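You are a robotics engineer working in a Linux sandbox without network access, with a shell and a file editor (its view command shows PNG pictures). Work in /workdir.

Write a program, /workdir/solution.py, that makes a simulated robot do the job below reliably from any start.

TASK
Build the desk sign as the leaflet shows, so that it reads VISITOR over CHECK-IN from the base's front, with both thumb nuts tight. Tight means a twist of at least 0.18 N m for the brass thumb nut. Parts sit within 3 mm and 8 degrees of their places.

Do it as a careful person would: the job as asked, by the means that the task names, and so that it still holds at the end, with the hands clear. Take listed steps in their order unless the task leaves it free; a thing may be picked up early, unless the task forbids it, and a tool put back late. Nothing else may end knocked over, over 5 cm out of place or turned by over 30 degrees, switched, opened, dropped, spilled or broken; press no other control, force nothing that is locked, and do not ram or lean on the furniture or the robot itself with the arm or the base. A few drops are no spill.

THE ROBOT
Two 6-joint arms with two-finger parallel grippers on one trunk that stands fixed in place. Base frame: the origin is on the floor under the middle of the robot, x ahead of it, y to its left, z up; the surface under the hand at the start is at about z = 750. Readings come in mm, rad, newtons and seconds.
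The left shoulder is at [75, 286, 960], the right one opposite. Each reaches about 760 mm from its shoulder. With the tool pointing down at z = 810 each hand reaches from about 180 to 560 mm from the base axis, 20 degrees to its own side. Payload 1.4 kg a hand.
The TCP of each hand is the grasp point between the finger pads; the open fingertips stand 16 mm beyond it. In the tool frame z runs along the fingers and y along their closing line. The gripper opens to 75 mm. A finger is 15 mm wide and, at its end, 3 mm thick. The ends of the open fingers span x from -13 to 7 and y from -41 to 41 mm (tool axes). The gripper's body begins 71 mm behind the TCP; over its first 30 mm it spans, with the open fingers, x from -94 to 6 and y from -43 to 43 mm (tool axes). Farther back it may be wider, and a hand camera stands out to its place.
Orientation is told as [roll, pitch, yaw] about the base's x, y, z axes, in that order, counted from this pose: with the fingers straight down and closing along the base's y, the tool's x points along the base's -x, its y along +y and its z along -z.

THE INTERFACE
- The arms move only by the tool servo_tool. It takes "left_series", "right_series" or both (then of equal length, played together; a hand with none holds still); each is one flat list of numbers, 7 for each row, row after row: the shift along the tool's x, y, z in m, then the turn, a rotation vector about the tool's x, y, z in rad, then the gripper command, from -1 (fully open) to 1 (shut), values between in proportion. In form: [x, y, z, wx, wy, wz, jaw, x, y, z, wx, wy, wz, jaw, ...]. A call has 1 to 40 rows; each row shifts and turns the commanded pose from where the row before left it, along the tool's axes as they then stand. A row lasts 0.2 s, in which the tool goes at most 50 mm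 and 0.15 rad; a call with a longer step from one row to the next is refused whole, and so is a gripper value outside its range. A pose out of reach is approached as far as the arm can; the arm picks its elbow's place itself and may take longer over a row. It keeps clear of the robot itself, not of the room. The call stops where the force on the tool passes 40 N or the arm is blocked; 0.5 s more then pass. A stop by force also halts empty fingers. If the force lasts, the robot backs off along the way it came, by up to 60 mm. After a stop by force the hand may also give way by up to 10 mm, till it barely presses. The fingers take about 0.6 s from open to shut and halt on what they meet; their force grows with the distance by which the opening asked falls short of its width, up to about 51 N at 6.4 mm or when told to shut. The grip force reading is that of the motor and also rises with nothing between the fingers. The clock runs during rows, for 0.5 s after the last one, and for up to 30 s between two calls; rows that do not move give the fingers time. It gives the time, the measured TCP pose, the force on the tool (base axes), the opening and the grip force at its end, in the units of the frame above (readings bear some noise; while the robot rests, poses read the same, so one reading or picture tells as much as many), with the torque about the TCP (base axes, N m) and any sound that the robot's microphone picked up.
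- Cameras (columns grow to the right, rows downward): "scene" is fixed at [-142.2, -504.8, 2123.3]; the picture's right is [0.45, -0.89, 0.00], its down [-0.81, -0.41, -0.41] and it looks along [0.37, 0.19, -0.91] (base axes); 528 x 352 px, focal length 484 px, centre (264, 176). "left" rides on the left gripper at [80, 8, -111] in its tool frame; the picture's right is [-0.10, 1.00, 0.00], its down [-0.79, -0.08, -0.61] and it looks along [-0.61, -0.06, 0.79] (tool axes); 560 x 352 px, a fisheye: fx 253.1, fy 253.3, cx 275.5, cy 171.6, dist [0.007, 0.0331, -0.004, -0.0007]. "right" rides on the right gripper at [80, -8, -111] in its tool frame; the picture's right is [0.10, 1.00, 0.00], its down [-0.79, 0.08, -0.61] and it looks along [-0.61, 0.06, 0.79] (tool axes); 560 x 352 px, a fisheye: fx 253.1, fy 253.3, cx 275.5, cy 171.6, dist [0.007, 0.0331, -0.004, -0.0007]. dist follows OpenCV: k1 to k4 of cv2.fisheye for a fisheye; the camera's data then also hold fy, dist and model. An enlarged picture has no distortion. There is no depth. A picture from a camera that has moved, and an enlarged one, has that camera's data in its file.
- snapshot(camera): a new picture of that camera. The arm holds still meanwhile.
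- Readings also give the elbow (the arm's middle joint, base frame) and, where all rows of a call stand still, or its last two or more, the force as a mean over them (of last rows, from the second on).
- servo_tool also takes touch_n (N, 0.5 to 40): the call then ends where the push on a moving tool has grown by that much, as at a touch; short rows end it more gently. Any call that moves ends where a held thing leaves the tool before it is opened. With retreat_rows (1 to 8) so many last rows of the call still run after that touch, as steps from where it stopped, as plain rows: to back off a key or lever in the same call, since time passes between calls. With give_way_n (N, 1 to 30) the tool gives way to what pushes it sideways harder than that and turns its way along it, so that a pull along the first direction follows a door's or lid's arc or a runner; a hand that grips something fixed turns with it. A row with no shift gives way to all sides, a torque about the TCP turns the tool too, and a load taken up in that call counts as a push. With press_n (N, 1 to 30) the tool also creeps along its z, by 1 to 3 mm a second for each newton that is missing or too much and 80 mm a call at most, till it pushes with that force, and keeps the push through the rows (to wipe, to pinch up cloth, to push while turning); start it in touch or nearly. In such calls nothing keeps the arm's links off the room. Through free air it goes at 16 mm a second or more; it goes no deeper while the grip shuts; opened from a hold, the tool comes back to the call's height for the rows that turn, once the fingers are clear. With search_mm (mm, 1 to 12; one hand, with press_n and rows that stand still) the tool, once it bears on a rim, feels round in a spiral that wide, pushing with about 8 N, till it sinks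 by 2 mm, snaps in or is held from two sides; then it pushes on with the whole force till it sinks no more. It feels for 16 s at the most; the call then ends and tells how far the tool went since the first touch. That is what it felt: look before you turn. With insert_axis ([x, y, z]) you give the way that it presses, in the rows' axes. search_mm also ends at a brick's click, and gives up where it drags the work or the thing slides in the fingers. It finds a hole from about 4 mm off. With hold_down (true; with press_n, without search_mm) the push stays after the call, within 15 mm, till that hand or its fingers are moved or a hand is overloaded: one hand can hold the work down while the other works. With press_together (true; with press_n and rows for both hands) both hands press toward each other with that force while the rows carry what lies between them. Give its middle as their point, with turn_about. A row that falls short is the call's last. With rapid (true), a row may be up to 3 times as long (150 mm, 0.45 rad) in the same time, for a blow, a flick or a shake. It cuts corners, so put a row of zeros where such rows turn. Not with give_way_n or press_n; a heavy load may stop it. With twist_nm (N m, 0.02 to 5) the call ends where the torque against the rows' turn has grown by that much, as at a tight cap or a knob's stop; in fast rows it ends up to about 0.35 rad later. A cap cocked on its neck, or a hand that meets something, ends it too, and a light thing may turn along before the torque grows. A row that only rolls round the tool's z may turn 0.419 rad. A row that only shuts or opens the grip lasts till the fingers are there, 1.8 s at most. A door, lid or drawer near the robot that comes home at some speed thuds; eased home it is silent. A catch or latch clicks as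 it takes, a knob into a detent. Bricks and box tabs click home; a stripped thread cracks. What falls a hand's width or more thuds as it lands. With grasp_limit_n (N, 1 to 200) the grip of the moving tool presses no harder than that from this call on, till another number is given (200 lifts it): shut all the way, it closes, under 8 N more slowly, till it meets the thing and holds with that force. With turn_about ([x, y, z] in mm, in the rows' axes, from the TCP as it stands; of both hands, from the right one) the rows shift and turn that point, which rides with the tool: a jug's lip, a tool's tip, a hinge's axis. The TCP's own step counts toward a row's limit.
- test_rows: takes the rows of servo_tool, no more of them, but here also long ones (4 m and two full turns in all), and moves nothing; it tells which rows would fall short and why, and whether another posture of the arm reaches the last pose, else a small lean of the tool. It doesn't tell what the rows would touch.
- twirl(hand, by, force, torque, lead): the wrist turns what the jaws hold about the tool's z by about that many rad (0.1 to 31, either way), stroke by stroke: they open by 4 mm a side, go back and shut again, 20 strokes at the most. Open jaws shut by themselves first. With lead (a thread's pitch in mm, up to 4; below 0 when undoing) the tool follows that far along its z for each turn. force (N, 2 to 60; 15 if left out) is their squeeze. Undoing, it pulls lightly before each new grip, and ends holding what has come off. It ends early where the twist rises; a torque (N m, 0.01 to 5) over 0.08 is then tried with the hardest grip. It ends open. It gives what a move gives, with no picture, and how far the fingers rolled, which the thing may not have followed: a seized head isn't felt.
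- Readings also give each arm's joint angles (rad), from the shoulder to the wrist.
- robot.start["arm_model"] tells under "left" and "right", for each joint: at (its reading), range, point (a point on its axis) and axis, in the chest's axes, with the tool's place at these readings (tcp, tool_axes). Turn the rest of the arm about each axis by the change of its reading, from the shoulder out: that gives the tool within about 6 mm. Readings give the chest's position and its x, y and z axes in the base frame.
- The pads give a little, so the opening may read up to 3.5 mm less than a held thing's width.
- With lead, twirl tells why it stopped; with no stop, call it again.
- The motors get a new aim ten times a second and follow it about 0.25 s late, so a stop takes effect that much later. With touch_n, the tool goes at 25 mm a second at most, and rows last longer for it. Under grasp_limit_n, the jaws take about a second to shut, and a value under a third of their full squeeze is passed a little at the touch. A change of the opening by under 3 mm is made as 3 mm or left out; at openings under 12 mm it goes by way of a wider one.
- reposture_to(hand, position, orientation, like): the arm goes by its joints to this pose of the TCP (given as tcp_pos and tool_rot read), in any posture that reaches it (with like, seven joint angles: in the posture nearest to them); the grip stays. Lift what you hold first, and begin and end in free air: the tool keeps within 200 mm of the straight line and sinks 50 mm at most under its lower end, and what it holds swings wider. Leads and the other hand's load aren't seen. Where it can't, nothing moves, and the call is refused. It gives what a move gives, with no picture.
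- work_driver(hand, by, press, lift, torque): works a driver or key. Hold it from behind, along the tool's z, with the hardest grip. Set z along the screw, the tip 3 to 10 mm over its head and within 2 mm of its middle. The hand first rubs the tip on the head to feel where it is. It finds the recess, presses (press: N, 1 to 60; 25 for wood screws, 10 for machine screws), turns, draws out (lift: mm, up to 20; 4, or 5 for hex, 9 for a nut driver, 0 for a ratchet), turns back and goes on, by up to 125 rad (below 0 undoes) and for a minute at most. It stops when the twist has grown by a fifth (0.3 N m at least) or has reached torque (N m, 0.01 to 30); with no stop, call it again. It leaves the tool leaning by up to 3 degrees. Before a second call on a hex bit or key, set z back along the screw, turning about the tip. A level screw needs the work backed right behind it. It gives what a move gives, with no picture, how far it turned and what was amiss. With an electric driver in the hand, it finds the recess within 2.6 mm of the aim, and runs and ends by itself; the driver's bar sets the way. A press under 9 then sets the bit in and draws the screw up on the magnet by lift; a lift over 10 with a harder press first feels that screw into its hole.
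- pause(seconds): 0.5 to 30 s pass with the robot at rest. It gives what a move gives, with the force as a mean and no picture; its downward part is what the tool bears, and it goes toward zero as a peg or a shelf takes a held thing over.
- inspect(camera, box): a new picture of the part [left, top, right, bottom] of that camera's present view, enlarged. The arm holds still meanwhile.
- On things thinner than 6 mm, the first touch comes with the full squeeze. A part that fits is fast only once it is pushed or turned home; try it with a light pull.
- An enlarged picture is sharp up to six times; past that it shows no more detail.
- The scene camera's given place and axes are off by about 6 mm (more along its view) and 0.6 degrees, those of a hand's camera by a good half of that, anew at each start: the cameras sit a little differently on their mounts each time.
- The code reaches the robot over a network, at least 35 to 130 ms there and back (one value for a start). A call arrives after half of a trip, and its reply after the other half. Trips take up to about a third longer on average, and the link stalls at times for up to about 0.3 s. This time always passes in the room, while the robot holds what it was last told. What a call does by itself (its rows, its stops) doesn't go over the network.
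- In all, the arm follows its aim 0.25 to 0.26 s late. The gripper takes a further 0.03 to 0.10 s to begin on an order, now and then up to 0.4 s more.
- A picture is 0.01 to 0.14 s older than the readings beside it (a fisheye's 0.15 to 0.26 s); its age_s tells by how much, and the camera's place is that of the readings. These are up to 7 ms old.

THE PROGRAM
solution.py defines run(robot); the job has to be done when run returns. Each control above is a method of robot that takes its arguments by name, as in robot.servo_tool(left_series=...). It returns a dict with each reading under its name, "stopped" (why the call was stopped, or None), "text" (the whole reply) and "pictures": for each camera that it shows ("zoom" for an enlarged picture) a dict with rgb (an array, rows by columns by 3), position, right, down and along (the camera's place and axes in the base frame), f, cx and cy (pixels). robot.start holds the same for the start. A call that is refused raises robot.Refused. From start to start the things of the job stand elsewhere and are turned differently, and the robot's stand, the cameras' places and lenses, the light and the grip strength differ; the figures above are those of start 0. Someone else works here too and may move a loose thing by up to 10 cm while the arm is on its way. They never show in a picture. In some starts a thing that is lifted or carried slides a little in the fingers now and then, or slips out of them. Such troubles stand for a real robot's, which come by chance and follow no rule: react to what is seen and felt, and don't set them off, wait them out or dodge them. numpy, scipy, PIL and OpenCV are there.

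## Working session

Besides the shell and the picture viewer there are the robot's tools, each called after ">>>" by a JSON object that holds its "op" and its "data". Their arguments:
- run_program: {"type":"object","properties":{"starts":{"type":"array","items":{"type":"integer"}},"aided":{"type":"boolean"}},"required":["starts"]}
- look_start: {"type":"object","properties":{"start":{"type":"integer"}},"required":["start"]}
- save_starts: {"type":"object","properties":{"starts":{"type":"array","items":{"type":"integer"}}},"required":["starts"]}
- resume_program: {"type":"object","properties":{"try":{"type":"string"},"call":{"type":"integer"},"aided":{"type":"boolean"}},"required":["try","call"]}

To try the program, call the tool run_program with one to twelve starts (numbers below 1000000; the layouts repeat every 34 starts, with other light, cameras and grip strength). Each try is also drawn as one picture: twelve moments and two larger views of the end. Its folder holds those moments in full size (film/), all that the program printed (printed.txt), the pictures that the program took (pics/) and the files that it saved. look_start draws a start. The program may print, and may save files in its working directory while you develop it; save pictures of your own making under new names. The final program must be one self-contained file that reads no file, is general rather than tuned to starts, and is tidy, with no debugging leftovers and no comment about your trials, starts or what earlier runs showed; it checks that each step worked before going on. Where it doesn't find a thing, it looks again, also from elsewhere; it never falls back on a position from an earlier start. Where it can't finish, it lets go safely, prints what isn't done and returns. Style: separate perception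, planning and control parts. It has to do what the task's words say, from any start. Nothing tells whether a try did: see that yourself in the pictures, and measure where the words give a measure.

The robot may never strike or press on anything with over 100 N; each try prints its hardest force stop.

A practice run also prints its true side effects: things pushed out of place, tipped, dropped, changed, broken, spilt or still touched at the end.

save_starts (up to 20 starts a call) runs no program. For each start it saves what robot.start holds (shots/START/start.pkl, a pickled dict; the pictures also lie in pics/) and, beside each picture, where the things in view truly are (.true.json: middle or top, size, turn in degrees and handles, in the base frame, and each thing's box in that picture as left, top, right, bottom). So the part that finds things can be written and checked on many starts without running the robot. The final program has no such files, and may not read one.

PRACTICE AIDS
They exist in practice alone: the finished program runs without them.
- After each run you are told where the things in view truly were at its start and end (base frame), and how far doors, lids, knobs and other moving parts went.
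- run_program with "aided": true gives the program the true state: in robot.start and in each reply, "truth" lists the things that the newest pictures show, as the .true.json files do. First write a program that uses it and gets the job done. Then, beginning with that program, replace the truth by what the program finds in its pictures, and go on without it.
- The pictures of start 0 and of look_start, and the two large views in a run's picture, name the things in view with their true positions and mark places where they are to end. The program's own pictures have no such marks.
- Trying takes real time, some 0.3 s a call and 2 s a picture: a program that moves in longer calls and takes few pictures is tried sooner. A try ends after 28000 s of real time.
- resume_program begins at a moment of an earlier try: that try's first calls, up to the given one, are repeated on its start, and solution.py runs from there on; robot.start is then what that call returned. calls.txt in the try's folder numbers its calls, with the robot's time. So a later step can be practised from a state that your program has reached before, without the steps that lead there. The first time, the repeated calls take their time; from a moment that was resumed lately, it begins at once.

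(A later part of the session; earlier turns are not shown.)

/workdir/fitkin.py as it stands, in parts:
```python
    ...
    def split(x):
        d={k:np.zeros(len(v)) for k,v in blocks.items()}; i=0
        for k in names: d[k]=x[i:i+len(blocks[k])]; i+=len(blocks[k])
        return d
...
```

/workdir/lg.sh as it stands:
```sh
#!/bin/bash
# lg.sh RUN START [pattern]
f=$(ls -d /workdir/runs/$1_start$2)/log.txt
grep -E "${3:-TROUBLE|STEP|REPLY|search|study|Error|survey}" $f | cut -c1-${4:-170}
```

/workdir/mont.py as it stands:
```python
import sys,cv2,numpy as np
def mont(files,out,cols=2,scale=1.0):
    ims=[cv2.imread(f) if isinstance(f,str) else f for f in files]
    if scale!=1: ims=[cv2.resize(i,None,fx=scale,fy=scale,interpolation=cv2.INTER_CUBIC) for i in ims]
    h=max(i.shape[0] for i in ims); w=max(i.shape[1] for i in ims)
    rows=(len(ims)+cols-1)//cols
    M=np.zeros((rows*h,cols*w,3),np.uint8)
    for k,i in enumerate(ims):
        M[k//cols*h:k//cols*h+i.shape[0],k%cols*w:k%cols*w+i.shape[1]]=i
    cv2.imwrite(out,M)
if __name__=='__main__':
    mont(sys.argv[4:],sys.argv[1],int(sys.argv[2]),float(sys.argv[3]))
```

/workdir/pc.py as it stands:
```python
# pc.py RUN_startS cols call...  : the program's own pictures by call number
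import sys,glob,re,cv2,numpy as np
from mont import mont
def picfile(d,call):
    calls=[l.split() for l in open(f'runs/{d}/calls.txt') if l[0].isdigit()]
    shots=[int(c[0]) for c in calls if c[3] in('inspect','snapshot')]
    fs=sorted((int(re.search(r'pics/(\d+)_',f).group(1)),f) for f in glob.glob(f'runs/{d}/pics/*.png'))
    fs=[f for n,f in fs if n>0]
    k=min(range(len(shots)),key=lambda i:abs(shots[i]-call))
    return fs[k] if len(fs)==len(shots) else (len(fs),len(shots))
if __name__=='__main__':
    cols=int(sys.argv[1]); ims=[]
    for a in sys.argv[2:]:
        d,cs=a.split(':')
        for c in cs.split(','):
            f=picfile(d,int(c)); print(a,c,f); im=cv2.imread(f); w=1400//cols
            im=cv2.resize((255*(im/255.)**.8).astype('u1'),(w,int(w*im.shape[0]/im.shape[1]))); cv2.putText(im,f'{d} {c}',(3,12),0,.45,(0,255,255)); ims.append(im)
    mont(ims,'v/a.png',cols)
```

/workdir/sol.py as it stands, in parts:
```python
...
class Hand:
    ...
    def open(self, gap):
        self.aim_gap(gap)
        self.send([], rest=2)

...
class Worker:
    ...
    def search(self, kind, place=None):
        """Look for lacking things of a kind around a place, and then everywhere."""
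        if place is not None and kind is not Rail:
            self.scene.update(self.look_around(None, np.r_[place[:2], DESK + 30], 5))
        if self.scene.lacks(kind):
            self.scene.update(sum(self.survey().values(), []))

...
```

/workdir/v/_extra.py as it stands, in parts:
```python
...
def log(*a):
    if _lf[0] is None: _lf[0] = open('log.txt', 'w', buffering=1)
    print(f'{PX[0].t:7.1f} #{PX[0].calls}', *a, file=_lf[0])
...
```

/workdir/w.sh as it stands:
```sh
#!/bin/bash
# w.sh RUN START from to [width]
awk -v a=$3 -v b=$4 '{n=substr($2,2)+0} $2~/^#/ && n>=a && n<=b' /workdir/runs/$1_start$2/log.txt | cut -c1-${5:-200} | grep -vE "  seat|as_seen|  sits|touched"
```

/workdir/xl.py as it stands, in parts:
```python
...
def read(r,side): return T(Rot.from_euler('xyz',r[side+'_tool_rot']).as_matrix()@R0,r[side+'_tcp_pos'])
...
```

```bash
cd /workdir; ./lg.sh 034 44 "TROUBLE|STEP|REPLY|LAY|search|survey|pick.*Rail" 170 | head -60; ./w.sh 034 44 160 200 200
```

```text
    0.0 #0  survey
   73.7 #46 STEP put_tile CHECK-IN 0
  201.8 #93 STEP put_tile CHECK-IN 1
  285.7 #131 STEP put_tile CHECK-IN 2
  410.0 #177 TROUBLE a tile is not seen in the hand None < find_in_hand _fih measure set_down handle advance tile_with
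  410.0 #177 STEP recover
  417.5 #182 TROUBLE a tile is not seen in the hand None < find_in_hand _fih measure set_down free_hand recover
  417.5 #182 STEP recover
  417.5 #182  LAY DOWN
  426.6 #186   REPLY t: 426.6 | left_tcp_pos: [196.8, 517.3, 983.6] | left_tool_rot: [0.019, 0.011, 0.962] | left_wrist_force: [1.7, 3.1, -0.1] | left_mean force: [1.69, 
  429.0 #187  search Tile [ 293.62 -477.35  762.21]
  446.5 #195  survey
  519.7 #241 STEP put_tile CHECK-IN 2
  650.7 #292 STEP put_tile CHECK-IN 3
  695.8 #314 STEP put_tile CHECK-IN 4
  794.2 #357 STEP put_tile CHECK-IN 5
  882.5 #397 STEP put_tile CHECK-IN 6
  922.9 #417 STEP put_tile CHECK-IN 7
 1002.9 #456 STEP check_row CHECK-IN
 1005.2 #465 STEP put_rail True
 1005.2 #465  pick right Rail@[ 566 -215  764] [ 565.9 -215.   763.8] z[ 0. -0.  1.] yaw1 w28 z[ 0.  0. -1.] tip[   0. -115.   -6.] c0.0
 1070.0 #495 STEP put_tile VISITOR 0
 1113.6 #517 STEP put_tile VISITOR 1
 1155.7 #539 STEP put_tile VISITOR 2
 1245.5 #579 STEP put_tile VISITOR 3
 1307.2 #610 STEP put_tile VISITOR 4
 1455.6 #675 STEP put_tile VISITOR 5
 1525.6 #709 STEP put_tile VISITOR 6
 1525.6 #709 TROUBLE a tile can't be made out Tile@[595 169 777] < study handle <genexpr> advance fetch put_tile
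 1525.6 #709 STEP recover
 1538.7 #712  search Tile [595.38 169.43 776.55]
 1538.7 #712 STEP put_tile VISITOR 6
 1650.6 #763 STEP check_row VISITOR
 1654.9 #771 STEP put_rail False
 1654.9 #771  search Rail None
 1654.9 #771  survey
 1731.9 #817 TROUBLE a rail is not found None < put_rail work run <module> _run_code _run_module_as_main
 1731.9 #817 STEP recover
 1747.7 #820 STEP put_rail False
 1747.7 #820  search Rail None
 1747.7 #820  survey
 1823.2 #866 TROUBLE a rail is not found None < put_rail work run <module> _run_code _run_module_as_main
 1823.2 #866 STEP recover
 1840.1 #869 STEP put_rail False
 1840.1 #869  search Rail None
 1840.1 #869  survey
 1918.0 #915 TROUBLE a rail is not found None < put_rail work run <module> _run_code _run_module_as_main
 1918.0 #915 STEP recover
 1934.8 #918 STEP put_rail False
 1934.8 #918  search Rail None
 1934.8 #918  survey
 2010.2 #964 TROUBLE a rail is not found None < put_rail work run <module> _run_code _run_module_as_main
 2010.2 #964 STEP recover
 2030.6 #967 STEP put_rail False
 2030.6 #967  search Rail None
 2030.6 #967  survey
 2108.2 #1013 TROUBLE a rail is not found None < put_rail work run <module> _run_code _run_module_as_main
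 2108.2 #1013 STEP recover
 2125.0 #1016 STEP put_rail False
 2125.0 #1016  search Rail None
  366.3 #160   read Tile@[595 169 777] (None, True)
  386.5 #167   study Tile@[522 -19 754] [524.1 -15.1 750.9] z[ 1. -0.  0.] yaw73 -> [521.6 -19.3 754.4] z[ 1. -0.  0.] yaw73 fit 0.85
  386.5 #167  pick right Tile@[522 -19 754] [521.6 -19.3 754.4] z[ 1.  0. -0.] yaw-107 w30 z[-0.98  0.   -0.17] tip[-0.  0. 19.] c5.1
  391.1 #169   confirm Tile@[517 -24 755] fit 0.72 [-0.  -0.  -0.8 -4.4 -4.6  1.1] OK 1
  400.4 #173    trim 6.3
  403.9 #175   held gap 27.4
  410.0 #177 TROUBLE a tile is not seen in the hand None < find_in_hand _fih measure set_down handle advance tile_with
  410.0 #177 STEP recover
  417.5 #182 TROUBLE a tile is not seen in the hand None < find_in_hand _fih measure set_down free_hand recover
  417.5 #182 STEP recover
  417.5 #182  LAY DOWN
  426.6 #186   REPLY t: 426.6 | left_tcp_pos: [196.8, 517.3, 983.6] | left_tool_rot: [0.019, 0.011, 0.962] | left_wrist_force: [1.7, 3.1, -0.1] | left_mean force: [1.69, 2.44, 0.59] | left_moment: [0.
  429.0 #187  search Tile [ 293.62 -477.35  762.21]
  446.5 #195  survey
```

```bash
cd /workdir; sed -n 175,200p runs/034_start44/calls.txt | cut -c1-200; grep -A26 "scene " runs/034_start44/log.txt | cut -c1-100 | grep -vE "Tile"; python pc.py 3 034_start44:163,165,169,177,182,188; grep -n "#186" runs/034_start44/log.txt | cut -c1-900
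```

```text
175 403.9 s servo_tool
176 410.0 s servo_tool
177 410.1 s inspect
178 411.6 s servo_tool
179 413.6 s servo_tool
180 415.3 s servo_tool
181 417.5 s servo_tool
182 417.5 s inspect
183 420.9 s servo_tool
184 424.6 s servo_tool
185 425.4 s servo_tool
186 426.6 s servo_tool
187 429.0 s servo_tool
188 432.1 s servo_tool
189 432.2 s snapshot
190 436.2 s servo_tool
191 436.3 s snapshot
192 439.4 s servo_tool
193 439.5 s snapshot
194 446.5 s servo_tool
195 446.5 s snapshot
196 450.6 s servo_tool
197 454.1 s servo_tool
198 454.1 s snapshot
199 456.8 s servo_tool
200 456.9 s snapshot
   73.7 #46 scene Base [ 409.1 -200.3  750. ] z[-0. -0.  1.] yaw-0
   Tray [ 450. -500.  750.] z[0. 0. 1.] yaw0
   Tray [448. 100. 750.] z[0. 0. 1.] yaw0
   Leaflet [ 619.9 -163.3  750. ] z[-0.  0.  1.] yaw-4
   Stand [ 3.8  2.3 -0. ] z[-0.  0.  1.] yaw-0
   Cradle [ 535.2 -215.4  750. ] z[0. 0. 1.] yaw1
   Cradle [ 534.9 -215.4  750. ] z[0. 0. 1.] yaw1
   Rail [ 504.2 -215.8  763.5] z[0. 0. 1.] yaw1
   Rail [ 565.9 -215.   763.8] z[ 0. -0.  1.] yaw1
   Nut [363.1  37.5 771. ] z[ 0. -0.  1.] yaw-2
   Nut [ 409.  -422.3  770.7] z[-0. -0.  1.] yaw-0
   73.7 #46 STEP put_tile CHECK-IN 0
034_start44:163,165,169,177,182,188 163 runs/034_start44/pics/195_zoom.png
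034_start44:163,165,169,177,182,188 165 runs/034_start44/pics/197_zoom.png
034_start44:163,165,169,177,182,188 169 runs/034_start44/pics/203_right.png
034_start44:163,165,169,177,182,188 177 runs/034_start44/pics/211_zoom.png
034_start44:163,165,169,177,182,188 182 runs/034_start44/pics/217_zoom.png
034_start44:163,165,169,177,182,188 188 runs/034_start44/pics/224_right.png
102:  426.6 #186   REPLY t: 426.6 | left_tcp_pos: [196.8, 517.3, 983.6] | left_tool_rot: [0.019, 0.011, 0.962] | left_wrist_force: [1.7, 3.1, -0.1] | left_mean force: [1.69, 2.44, 0.59] | left_moment: [0.07, -0.02, -0.05] | left_finger_gap: 74.9 | left_grasp_force: 0.1 | left_joint angles: [-0.991, 0.117, 0.0, 1.689, 1.346, 1.59, -0.03] | le
```

View /workdir/v/a.png

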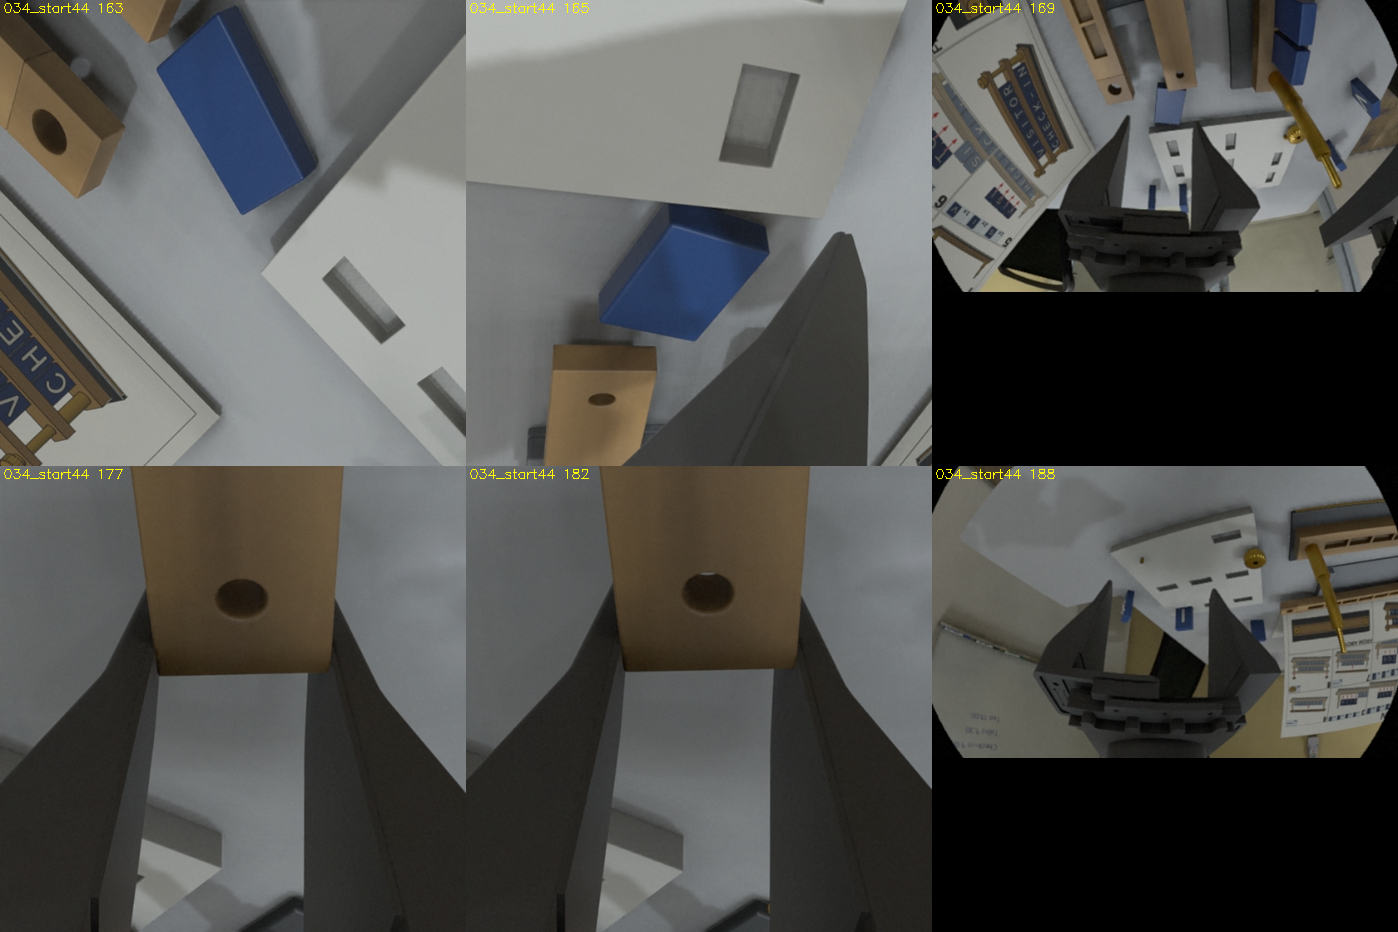

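```bash
cd /workdir; python - <<'E'
import re,glob,collections,numpy as np
D=collections.defaultdict(list)
for f in sorted(glob.glob('runs/03[24]_*/log.txt')):
    w=None
    for l in open(f):
        m=re.search(r' pick \w+ (\w+?)[A-Z-]?@.* w(\d+) ',l)
        if m: w=(m.group(1)[:3],m.group(2))
        m=re.search(r'held gap ([\d.]+)',l)
        if m: D[w].append(float(m.group(1)))
for k,v in sorted(D.items()): print(k,len(v),np.percentile(v,[0,3,10,50,90,97,100]).round(1))
for f in sorted(glob.glob('runs/034_*/log.txt')):
    s=''
    for l in open(f):
        if 'STEP put_rail' in l: s+='\n  '+l.split()[-1][0]+': '
        m=re.search(r'mount \[(.*)\]',l)
        if m: s+='/'.join(f'{float(x):.0f}' for x in m.group(1).split())+' '
    print(f[9:16],re.sub(r'(\n  [TF]: )+$','',s))
E
grep -h " trim " runs/034_*/log.txt | awk '{print $4}' | sort -n | tr '\n' ' '
```

```text
('Nut', '25') 21 [24.1 24.2 24.4 24.6 24.8 24.8 24.9]
('Rai', '28') 29 [27.2 27.2 27.3 27.5 27.6 27.6 27.7]
('Til', '12') 401 [10.6 11.  11.7 12.  12.3 12.4 12.5]
('Til', '30') 50 [27.4 28.8 28.8 29.  29.2 29.2 29.4]
('Til', '32') 1 [30.8 30.8 30.8 30.8 30.8 30.8 30.8]
('Til', '48') 1 [46.8 46.8 46.8 46.8 46.8 46.8 46.8]
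start35 
  T: 139/151 139/139 138/136 119/129 119/129 119/130 139/152 138/137 137/136 119/129 119/130 119/131 139/149 136/134 137/134 119/128 119/130 119/131 
  T: 
  T: 139/151 139/135 138/135 116/128 117/120 117/119 114/110 63/63 
  F: 143/152 143/154 143/154 138/147 137/134 137/133 119/119 
start37 
start38 
start43 
  T: 140/151 137/136 138/136 119/128 114/125 114/114 114/113 64/63 
  F: 143/151 140/151 138/136 139/136 119/118 
start44 
  T: 140/153 137/137 137/134 114/126 113/118 114/117 112/113 63/62 
start46 
  T: 140/152 139/137 140/137 118/129 118/130 118/131 138/150 135/135 136/133 118/128 113/124 113/111 113/110 62/64 
  F: 
  F: 142/151 140/150 140/138 138/136 122/122 144/153 143/153 143/152 142/152 138/151 136/134 138/133 118/116 
start49 
  T: 140/152 139/138 138/135 118/128 118/129 113/128 113/111 113/110 62/63 
  F: 143/152 138/150 138/139 138/139 122/123 139/149 139/139 139/138 122/122 
  F: 143/152 143/154 137/151 137/141 138/135 120/119 
start50 
  T: 140/152 138/138 138/137 119/128 115/126 112/109 112/109 63/63 
  F: 143/153 143/155 138/151 136/132 136/132 119/120 
start51 
  T: 140/152 136/136 139/138 119/129 119/130 119/131 139/150 137/135 138/136 119/129 114/126 114/112 115/113 62/64 
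  F: 144/152 144/157 144/153 143/152 143/154 143/154 143/152 138/150 138/139 138/136 120/120 
start53 
  T: 137/149 136/134 136/133 114/126 114/117 114/112 64/63 
  F: 140/150 138/142 138/135 120/120 
start54 
  T: 138/151 136/135 137/135 115/126 114/112 115/111 63/62 
  F: 143/154 137/149 137/134 138/133 119/119 
start55 
  T: 139/152 137/138 137/135 118/128 118/129 116/129 117/118 117/112 62/62 
  F: 140/150 139/142 140/139 122/122 143/152 137/148 139/138 139/137 122/121 140/151 139/136 139/136 121/119 
the the the the 1.5 1.5 1.5 1.5 1.5 1.5 1.5 1.5 1.5 1.5 1.5 1.5 1.5 1.5 1.5 1.5 1.5 1.6 1.6 1.6 1.6 1.6 1.6 1.6 1.6 1.6 1.6 1.6 1.6 1.6 1.6 1.6 1.6 1.6 1.6 1.6 1.6 1.6 1.7 1.7 1.7 1.7 1.7 1.7 1.7 1.7 1.7 1.7 1.7 1.7 1.7 1.7 1.7 1.7 1.7 1.7 1.7 1.7 1.7 1.8 1.8 1.8 1.8 1.8 1.8 1.8 1.8 1.8 1.8 1.8 1.8 1.9 1.9 1.9 1.9 1.9 1.9 1.9 1.9 1.9 1.9 1.9 1.9 1.9 1.9 1.9 1.9 1.9 1.9 1.9 2.0 2.0 2.0 2.0 2.0 2.0 2.0 2.0 2.0 2.0 2.1 2.1 2.1 2.1 2.1 2.1 2.1 2.1 2.1 2.1 2.1 2.1 2.1 2.1 2.1 2.1 2.1 2.1 2.2 2.2 2.2 2.2 2.2 2.2 2.2 2.2 2.3 2.3 2.3 2.3 2.3 2.3 2.3 2.3 2.3 2.3 2.4 2.4 2.4 2.4 2.4 2.4 2.4 2.4 2.4 2.4 2.4 2.4 2.4 2.4 2.5 2.5 2.5 2.5 2.6 2.6 2.6 2.6 2.6 2.6 2.6 2.6 2.6 2.6 2.7 2.7 2.7 2.7 2.8 2.8 2.8 2.8 2.8 2.8 2.8 2.8 2.9 2.9 2.9 2.9 2.9 2.9 2.9 2.9 2.9 3.0 3.0 3.0 3.0 3.0 3.0 3.0 3.0 3.0 3.0 3.0 3.0 3.1 3.1 3.1 3.1 3.1 3.2 3.2 3.2 3.2 3.3 3.3 3.4 3.4 3.4 3.4 3.4 3.5 3.5 3.5 3.6 3.6 3.6 3.6 3.7 3.7 3.7 3.7 3.8 3.8 3.8 3.8 3.8 3.8 3.8 3.9 3.9 3.9 4.0 4.2 4.2 4.2 4.2 4.2 4.3 4.3 4.3 4.5 4.7 4.7 4.7 4.7 4.8 4.8 4.9 4.9 4.9 5.0 5.0 5.1 5.1 5.2 5.2 5.2 5.2 5.2 5.3 5.3 5.4 5.4 5.5 5.6 5.8 5.8 5.9 5.9 6.2 6.3 6.3 6.6 6.9 7.0 7.1 7.2 7.3 7.3 7.3 7.3 7.5 7.8 7.9 8.5 9.7 17.2 
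```

```bash
cd /workdir; python - <<'E'
import re,glob,collections,numpy as np
D=collections.defaultdict(list)
for f in sorted(glob.glob('runs/034_*/log.txt')):
    L=open(f).read().split('\n')
    for i,l in enumerate(L):
        m=re.search(r'   trim ([\d.]+)',l)
        if m and float(m.group(1))>2.5:
            nx=next(x for x in L[i+1:] if 'trim' not in x); k=' '.join(nx.split()[2:4])
            k=re.sub(r'[\[\d].*','',k)
            pk=next(x for x in L[i::-1] if ' pick ' in x)
            D[k].append(f"{f[14:16]}{l.split()[1]}:{m.group(1)}")
for k,v in D.items(): print(k,len(v),' '.join(v))
E
```

```text
set down 49 35#79:3.1 35#529:17.2 35#745:4.0 35#812:4.5 35#1020:4.2 37#157:2.6 37#301:7.2 37#347:7.1 37#387:6.6 37#408:7.3 37#429:8.5 38#175:4.9 38#253:3.7 38#469:3.7 38#615:4.9 38#677:3.6 38#698:3.0 38#807:5.1 38#915:5.2 38#960:3.9 38#1000:4.8 38#1087:2.9 38#1219:4.7 38#1436:3.8 43#96:2.9 43#237:2.6 43#345:2.9 43#367:2.6 43#796:4.7 44#264:3.5 44#330:3.8 44#370:2.6 44#725:4.2 46#640:3.9 49#82:3.8 49#192:3.1 49#234:2.8 49#310:3.6 49#439:2.8 49#635:3.8 50#143:3.7 51#435:5.9 53#82:2.6 53#204:4.3 53#409:5.3 53#468:2.9 54#80:5.9 54#866:2.6 55#232:2.6
held gap 79 35#110:3.0 35#163:2.8 35#186:3.1 35#523:4.7 35#632:2.9 35#690:5.1 35#739:3.5 35#806:3.0 35#852:4.8 37#75:3.3 37#128:3.2 37#151:7.3 37#191:3.1 37#228:9.7 37#334:3.4 38#169:3.0 38#208:3.0 38#313:2.7 38#335:2.9 38#421:2.8 38#485:2.9 38#588:4.9 38#734:5.8 38#909:6.9 38#954:5.0 38#1128:7.8 38#1254:5.4 38#1601:7.3 43#90:5.2 43#106:2.7 43#177:3.0 43#253:4.7 43#339:3.0 43#439:4.3 43#478:2.8 43#611:3.1 43#635:5.3 43#807:3.2 43#852:2.9 44#99:3.8 44#173:6.3 44#324:3.0 44#364:3.6 44#381:5.5 44#501:4.2 44#546:7.9 44#642:2.8 44#659:2.6 44#719:5.6 46#101:2.8 46#200:3.9 46#482:3.8 46#609:3.5 46#634:3.4 49#76:6.3 49#92:3.6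 49#126:3.0 49#494:7.3 50#242:5.4 50#443:3.2 51#94:3.0 51#156:2.6 51#504:6.2 51#546:5.2 51#604:2.9 53#313:3.4 53#337:3.3 53#811:2.8 54#126:3.4 54#289:3.7 54#468:2.6 54#490:7.0 54#548:3.8 54#579:2.7 54#810:5.2 54#954:3.2 55#161:4.3 55#483:7.5 55#499:4.2
seat  7 43#814:3.0 46#184:4.2 49#652:5.8 51#218:5.2 51#292:3.4 55#137:3.0 55#186:2.7
thread  1 51#830:5.0
```

```bash
cd /workdir && wc -l src/*.py && cat src/60_scene.py
```

```text
    26 src/00_head.py
   121 src/10_geometry.py
   151 src/20_arm.py
   319 src/30_shapes.py
   224 src/40_picture.py
   156 src/45_adjust.py
   336 src/50_find.py
    78 src/55_letters.py
   180 src/60_scene.py
   231 src/70_plan.py
   386 src/75_grasps.py
   229 src/80_hand.py
   283 src/85_skills.py
   242 src/90_worker.py
   207 src/95_job.py
  3169 total


# ======================================================================================
# Perception: the scene
# ======================================================================================

PART_COUNTS = {Tile: len(LOWER_ROW + UPPER_ROW), Nut: 2, Rail: 2}
ON_SPOT = np.r_[1e-5, 1e-5, 1 * DEG, 3.0, 3.0, 1.0]


class Scene:
    """What is on the desk: the base, other things that stay, loose parts and built-in parts."""

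    def __init__(self, surveys):
        """Fit the arms and all things to the pictures of both arms, the leading arm's first."""
        fingers, bases = zip(*(calibrate_arm(arm, pictures) for arm, pictures in surveys.items()))
        if None in bases:
            raise Trouble("the base is not seen")
        self.base, self.loose, self.built = bases[0], [], []
        for arm, base in zip(surveys, bases):
            arm.carry(self.base.pose @ inverse(base.pose))
        pictures = sum(surveys.values(), [])
        for picture in pictures:
            picture.update()
        self.trays = find_trays(pictures)
        self.fixtures = [*self.trays, *filter(None, [find_leaflet(pictures, self.base)])]
        self.loose += find_rails(pictures, self.base)
        self.loose += find_loose(Tile, pictures, self.things())
        fitted = [self.base, *self.loose]
        for reach in (3, 2):
            sightings = sight_all(pictures, fitted, reach, self.fixtures)
            adjust([*fingers, *sightings], {thing: resting(thing) for thing in fitted}, list(surveys))
        self.loose += find_loose(Nut, pictures, self.things())
        for tile in self.all_loose(Tile):
            guess_face(tile, pictures, self.things(tile))
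        self.stand = Stand(np.eye(4))
        refine(self.stand, pictures, [], (20, 10, 5, 3), ON_LEVEL, 1500)
        self.extent = ConvexHull(np.concatenate(
            [thing.corners for thing in [self.base, *self.trays, *self.loose]])[:, :2]).equations
        self.fixtures += [self.stand, *map(self._cradle_under, self.all_loose(Rail))]

    def _cradle_under(self, rail):
        yaw = np.arctan(np.tan(heading(rail.pose[:3, 0])))
        return Cradle(frame(rot_z(yaw), (*rail.place[:2], DESK)) @ shift(-31 if rail.slotted else 31, 0, 0))

    def things(self, *without):
        return [t for t in [self.base, *self.fixtures, *self.loose, *self.built] if t not in without]

    def all_loose(self, kind):
        return [thing for thing in self.loose if isinstance(thing, kind)]

    def lacks(self, kind):
        return sum(isinstance(thing, kind) for thing in self.things()) < PART_COUNTS[kind]

    def in_the_way(self):
        """The loose things that lie where the sign is being built."""
        room = Solid.box((-36, -HALF_LENGTH - 2, BASE_TOP - 2), (36, HALF_LENGTH + 2, POST_TIP))
        return [t for t in self.loose if room.distance(transform(inverse(self.base.pose), t.corners)).min() < 0]

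    def on_posts(self, thing):
        """Whether a post passes through a thing."""
        axes = np.array([(*post, height) for post in Base.posts for height in np.arange(BASE_TOP, POST_TIP + 1, 2)])
        return not isinstance(thing, Tile) and thing.distance(transform(self.base.pose, axes)).min() < 0

    def neighbours(self, thing):
        """The loose tiles and nuts near a thing, the nearest first."""
        near = [t for t in self.loose if t is not thing and not isinstance(t, Rail) and thing.distance(t.place) < 110]
        return sorted(near, key=lambda other: thing.distance(other.place))

    def forget(self, thing):
        self.loose = [t for t in self.loose if t is not thing]
        self.built = [t for t in self.built if t is not thing]

    def loosen(self, thing):
        self.forget(thing)
        self.loose.append(thing)

    def build_in(self, thing, pose):
        self.forget(thing)
        self.built.append(thing)
        thing.pose = pose

    def gone(self, pictures, views):
        """The loose things whose colour is missing where they should be."""
        def is_gone(thing):
            core = transform(thing.pose, thing.core)
            count, share = poll(pictures, thing.colour, core, 400.0, self.things(thing))
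            return count.mean() >= 0.8 * views and share[count > 0].mean() < 0.55

        return [thing for thing in self.loose if is_gone(thing)]

    def update(self, pictures):
        """Forget what is gone, and find what is lacking."""
        for thing in self.gone(pictures, 2):
            self.forget(thing)
        for slotted in {True, False} - {thing.slotted for thing in self.things() if isinstance(thing, Rail)}:
            self.loose += (find_on_posts(Rail(None, slotted), pictures, self.base, self.things())
                           or [rail for rail in find_rails(pictures, self.base) if rail.slotted == slotted])
        heights = LOW_SPOTS + HIGH_SPOTS * bool(self.built)
        for tile in find_loose(Tile, pictures, self.things(), least=0.45, wobble=UNSURE, heights=heights):
            guess_face(tile, pictures, self.things())
            self.loose.append(tile)
        if self.lacks(Nut):
            self.loose += find_on_posts(Nut(None), pictures, self.base, self.things())
            self.loose += find_loose(Nut, pictures, self.things(), least=0.45, wobble=UNSURE, heights=heights)

    def find_sign(self, pictures):
        """Find the base anew; what is built on it goes along."""
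        sign = [self.base, *self.built]
        places = [inverse(self.base.pose) @ thing.pose for thing in sign]

        def move_to(pose):
            for thing, place in zip(sign, places):
                thing.pose = pose @ place

        def fit_from(pose):
            for reach in (14, 8, 4, 2):
                move_to(pose)
                fit, pose = refine(self.base, pictures, self.built, [reach], ON_LEVEL, 650), self.base.pose
            return fit, pose

        starts = [base.pose for base in (self.base, find_base(pictures)) if base is not None]
        move_to(max(map(fit_from, starts), key=lambda result: result[0])[1])

    def confirm(self, thing, pictures):
        """Whether close pictures show a loose thing about where it was; if so, correct its place."""
        seen, spread = copy.copy(thing), np.r_[LEVEL[:5], 0.5] * (1, 1, 0.2, 0.3, 0.3, 1)
        fit = refine(seen, pictures, self.things(thing), (7, 4, 2), spread, wobble=UNSURE)
        turn, move = np.linalg.norm(difference(thing.pose, seen.pose).reshape(2, 3), axis=1)
        if fit < 0.5 or turn > 12 * DEG or move > 10:
            return False
        thing.pose = seen.pose
        return True

    def as_seen(self, thing, picture, *without):
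        """A copy of a fixed thing, placed as it lies for the camera that took this picture."""
        seen = copy.copy(thing)
        if refine(seen, [picture], self.things(thing, *without), (4, 2, 1), ON_SPOT) < 0.3:
            raise Trouble("the sign is not seen where it should be", self.base)
        return seen

    def expected(self, thing, host, picture):
        """The pose that a built-in part should have for the camera that took this picture."""
        return self.as_seen(host, picture).pose @ inverse(host.pose) @ thing.pose

    def sits(self, tile, host, picture):
        """Whether a built-in tile shows its letter at the right place; None if it can't be seen."""
        offset = letter_offset(tile.letter, self.expected(tile, host, picture), picture, self.things(tile))
        return None if offset is None else bool(np.all(np.abs(offset) <= (2.5, 5.0)))

    def rise(self, thing, point, host, picture):
        """How far a point of a built-in part is seen over its place; inf if the part isn't there."""
        seen = copy.copy(thing)
        seen.pose = expected = self.expected(thing, host, picture)
        lever = max(np.linalg.norm(point), 60.0)
        spread = np.r_[2.0 / lever, 1 * DEG, 0.5 / lever, 0.5, 2.0, 3.0]
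        fit = refine(seen, [picture], self.things(thing), (6, 3, 1.5), spread)
        return (transform(seen.pose, point) - transform(expected, point))[2] if fit > 0.4 else np.inf


def find_in_hand(thing, grip, picture, others):
    """Where a held thing is in the tool's frame. It may have slid along the pads; the farther,
    the better that has to explain the picture."""
    def fit_from(slide, reaches, scale):
        thing.pose = picture.tool @ twist_frame(slide) @ grip
        turn, aside = thing.slack
        spread = np.r_[turn, scale * DEG, turn, scale, aside, scale]
        fit = refine(thing, [picture], others, reaches, spread_along(picture.tool, spread))
        change = difference(picture.tool @ grip, thing.pose)
        turned, moved = np.linalg.norm(change[:3]) / DEG, np.linalg.norm(change[3:])
        return fit - thing.steadiness * (turned + moved) - 0.025 * scale, fit, thing.pose

    found = [fit_from(np.zeros(6), (3, 2, 1), 1.0)]
    if found[0][1] < 0.7:
        found += [fit_from(np.array([0, turn * DEG, 0, x, 0, z]), (6, 3, 2, 1), 3.0)
                  for turn in (0, -15, 15) for x, z in ((0, 0), (-6, 0), (6, 0), (0, -6), (0, 6), (0, 12))]
    _, fit, thing.pose = max(found, key=lambda result: result[0])
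    if fit < 0.35:
        raise Trouble(f"{thing.name} is not seen in the hand")
    return inverse(picture.tool) @ thing.pose
```

```bash
cd /workdir && cat src/80_hand.py
```

```text
# ======================================================================================
# Control: one hand
# ======================================================================================

HALF_BAND = np.array([0.004, 0.015, 0.015, 0.010, 0.012, 0.011])
STIFFNESS = np.array([80.0, 80.0, 80.0, 10.0, 10.0, 10.0]) * 1000
ROW_SHIFT, ROW_TURN, MAX_ROWS, FAST = 45.0, 0.14, 40, 60.0


class Hand:
    """Moves one arm. Its joints stop short of their command by a friction band, so each
    command is sent that far beyond its goal; the bands are learned on the way."""

    def __init__(self, robot, side):
        self.robot, self.side = robot, side
        self.reading = robot.start
        read = self.read_pose()
        self.arm = Arm(side, inverse(read) @ camera_pose(robot.start["pictures"][side]))
        self.command = self.joints
        self.band, self.anchored, self.strain = HALF_BAND.copy(), np.zeros(6), 0.0
        self.jaw, self.white = -1.0, np.zeros(3, np.float32)
        self.lens = Picture(robot.start["pictures"][side], self.arm, self.command, self.gap, self.white)
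        self.held, self.grip, self.width = None, None, 0.0

    def read_pose(self):
        axes = Rotation.from_euler("xyz", self.reading[self.side + "_tool_rot"]).as_matrix()
        return frame(axes @ FINGERS_DOWN, self.reading[self.side + "_tcp_pos"])

    @property
    def joints(self):
        return self.arm.backward(self.read_pose())

    @property
    def preload(self):
        return preload_of(self.command, self.joints)

    @property
    def tool(self):
        return self.arm.true_tool(self.joints, self.preload)

    @property
    def gap(self):
        return self.reading[self.side + "_finger_gap"]

    @property
    def twist(self):
        """The torque against a clockwise turn about the vertical, with the joints' friction."""
        return self.reading[self.side + "_moment"][2]

    @property
    def grasp(self):
        return Grasp(inverse(self.grip), self.width, 0.0)

    @property
    def holds(self):
        return self.held is not None and self.width - 4 < self.gap < self.width + 2.5

    def look(self):
        data = self.robot.snapshot(camera=self.side)["pictures"][self.side]
        return Picture(data, self.arm, self.command, self.gap, self.white)

    def zoom(self, points, least=60.0):
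        """An enlarged picture that holds these points."""
        pixels = self.lens.seen_from(self.joints).project(points)
        size = np.array(self.lens.rgb.shape[1::-1])
        half = np.clip(np.ptp(pixels, axis=0).max() / 2 + 8, least / 2, size[1] / 2)
        middle = np.clip((pixels.min(0) + pixels.max(0)) / 2, half, size - half)
        box = np.r_[middle - half, middle + half].round().tolist()
        data = self.robot.inspect(camera=self.side, box=box)["pictures"]["zoom"]
        return Picture(data, self.arm, self.command, self.gap, self.white)

    def send(self, commands, rest=1, **options):
        """Play one row for each joint command, and some rows that stand still."""
        poses = [self.arm.forward(joints) for joints in [self.command, *commands]]
        steps = [inverse(a) @ b for a, b in zip(poses, poses[1:])] + [np.eye(4)] * rest
        rows = np.array([[*(step[:3, 3] / 1000), *rotation_vector(step), self.jaw] for step in steps])
        for first in range(0, len(rows), MAX_ROWS):
            series = {self.side + "_series": rows[first:first + MAX_ROWS].ravel().tolist()}
            try:
                self.reading = self.robot.servo_tool(**series, **options)
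                stopped = self.reading["stopped"] or ("short" in self.reading["text"] and "it fell short")
            except self.robot.Refused as refusal:
                stopped = refusal
            if stopped:
                self.command, self.anchored, self.strain = self.joints, np.zeros(6), 0.0
                raise Trouble(f"the {self.side} arm stopped: {stopped}")
        self.command = commands[-1] if len(commands) else self.command

    def _rows_to(self, start, end, pace):
        """Commands from one to another in steps that a row can make."""
        for count in itertools.count(1):
            commands = np.linspace(start, end, count + 1)
            poses = [self.arm.forward(joints) for joints in commands]
            steps = np.array([difference(a, b) for a, b in zip(poses, poses[1:])])
            turn, move = np.linalg.norm(steps.reshape(-1, 2, 3), axis=2).max(0)
            if turn < ROW_TURN and move < ROW_SHIFT and (np.abs(end - start) * LEVERS).max() < pace * count:
                return list(commands[1:])

    def follow(self, postures, pace=FAST, dwell=1, strains=None, least=0.2):
        """Go through these postures, in a straight line of the joints from each to the next.

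        With strains, the commands lie that much farther still, to push on something. In free
        air the joints come to rest a band short of the command; that tells where the command
        is, and how wide the bands are."""
        commands, here, free = [self.command], self.joints, strains is None
        lead, run = self.command - here - self.strain, np.zeros(6)
        for posture, strain in zip(postures, [0.0] * len(postures) if free else strains):
            step = posture - here
            moving = np.abs(step) * LEVERS > np.where(step * lead >= self.band * np.abs(step) / 2, 0, least)
            posture = np.where(moving, posture, here)
            turned = np.where(moving, np.sign(step) * self.band, lead)
            if np.abs(turned - lead).max() > 0.004:
                commands += self._rows_to(commands[-1], here + turned + self.strain, FAST)
            commands += self._rows_to(commands[-1], posture + turned + strain, pace)
            commands += commands[-1:] * dwell
            run = np.where(moving & (run * step < 0), 0, run) + posture - here
            here, lead, self.strain = posture, turned, strain
        before = self.joints
        self.send(commands[1:], (4 if pace > FAST / 2 else 2) - dwell)
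        if free:
            way = np.sign(lead)
            slid = (np.abs(run) > 0.015) | ((self.joints - before) * way * LEVERS > 0.4)
            short = (self.command - self.joints) * way - self.band
            self.band = self.band + 0.15 * np.clip(short, -0.01, 0.01) * (self.anchored == -way)
            self.anchored = np.where(slid, way, 0)
            stuck = np.clip(self.command - self.joints, -self.band, self.band)
            self.command = self.joints + np.where(slid, way * self.band, stuck)

    def posture_for(self, tool):
        """The joints for a true pose, with the backlash of the way there."""
        joints = self.arm.joints_for(tool, self.preload, 0.0)
        if joints is None:
            raise Trouble("a pose is out of reach")
        moving = np.abs(joints - self.joints) > 0.001
        preload = np.where(moving, np.sign(joints - self.joints), self.preload)
        better = self.arm.joints_for(tool, preload, 0.0)
        return joints if better is None else better

    def line(self, *goals, pace=15.0):
        """Go through true poses in straight lines."""
        postures = []
        for start, goal in zip([self.tool, *goals], goals):
            twist = difference(start, goal)
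            count = int(max(np.linalg.norm(twist[3:]) / 14, np.linalg.norm(twist[:3]) / 0.1)) + 1
            postures += [self.posture_for(nudged(start, twist * (k + 1) / count)) for k in range(count)]
        self.follow(postures, pace, dwell=0)

    def push(self, stages, point, pace=4.0):
        """Go through true poses while a point of the tool pushes with a force; stages are
        pairs of a pose and a force."""
        postures = [self.posture_for(tool) for tool, _ in stages]
        strains = [self.arm.point_rates(joints, point) @ force / STIFFNESS
                   for joints, (_, force) in zip(postures, stages)]
        self.follow(postures, pace, dwell=0, strains=strains, least=0.7)

    def trim(self, goal, within=1.0, tries=3):
        """Bring the tool to a true pose near by; gives the error left."""
        for attempt in range(tries + 1):
            twist = difference(self.tool, goal)
            error = max(np.linalg.norm(twist[3:]), 60 * np.linalg.norm(twist[:3]))
            if error < within or attempt == tries:
                return error
            posture = self.posture_for(goal)
            miss = np.abs(posture - self.joints) * LEVERS
            self.follow([np.where(miss > min(0.5 * within, 0.5 * miss.max()), posture, self.joints)], dwell=0)

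    def relax(self):
        """Take the push out of the joints."""
        self.send(self._rows_to(self.command, self.joints, FAST), rest=0)
        self.anchored, self.strain = np.zeros(6), 0.0

    def anchor(self):
        """Move every joint a little, upward, to learn where its command is."""
        self.follow([self.joints - 0.03 * np.r_[np.sign(self.joints[0]), 1, 1, np.sign(self.joints[3:])]])

    def aim_gap(self, gap):
        """The fingers go to this gap during the next move."""
        self.jaw = float(np.clip(1 - 2 * gap / MAX_GAP, -1, 1))

    def open(self, gap):
        self.aim_gap(gap)
        self.send([], rest=2)

    def shut(self, squeeze=200):
        self.aim_gap(0)
        self.send([], rest=2, grasp_limit_n=squeeze)

    def take(self, thing, grasp):
        """Shut on a thing; the pads centre it and turn it square to themselves."""
        self.shut()
        self.held, self.width = thing, grasp.width
        off = inverse(self.tool) @ thing.pose @ grasp.entry
        self.grip = twist_frame(np.r_[rotation_vector(off), off[:3, 3]] * (0, 1, 0, 1, 0, 1)) @ inverse(grasp.tool)
        if not self.holds:
            raise Trouble(f"{thing.name} is not between the fingers")
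        thing.pinched = np.abs(grasp.tool[:3, 1]).argmax()

    def measure(self, others, *points):
        """Take a picture of the held thing, and of these points, and correct the grip by it;
        other things may hide a part of it."""
        thing = self.held
        if not self.holds:
            raise Trouble(f"{thing.name} is no longer between the fingers")
        thing.pose = self.tool @ self.grip
        picture = self.look() if isinstance(thing, Rail) else self.zoom(np.concatenate([thing.corners, *points]), 130)
        self.grip = find_in_hand(thing, self.grip, picture, others)
        return picture

    def release(self):
        """Open gently and draw the fingers back."""
        self.relax()
        if self.jaw == 1:
            self.open(self.gap + 18)
        if self.held is not None:
            self.held.pinched = None
        self.held = None
        self.withdraw()

    def lift(self):
        self.line(raised(self.tool, leeway(self.arm, self.tool, raised, (*LIFTS, 10))))

    def withdraw(self):
        """Go back along the fingers, or else upward, as far as the arm can."""
        tool = self.tool
        for move, distances in ((backed, APPROACHES), (raised, LIFTS), (backed, (20, 10))):
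            if distance := leeway(self.arm, tool, move, distances):
                return self.line(move(tool, distance), pace=20)
```

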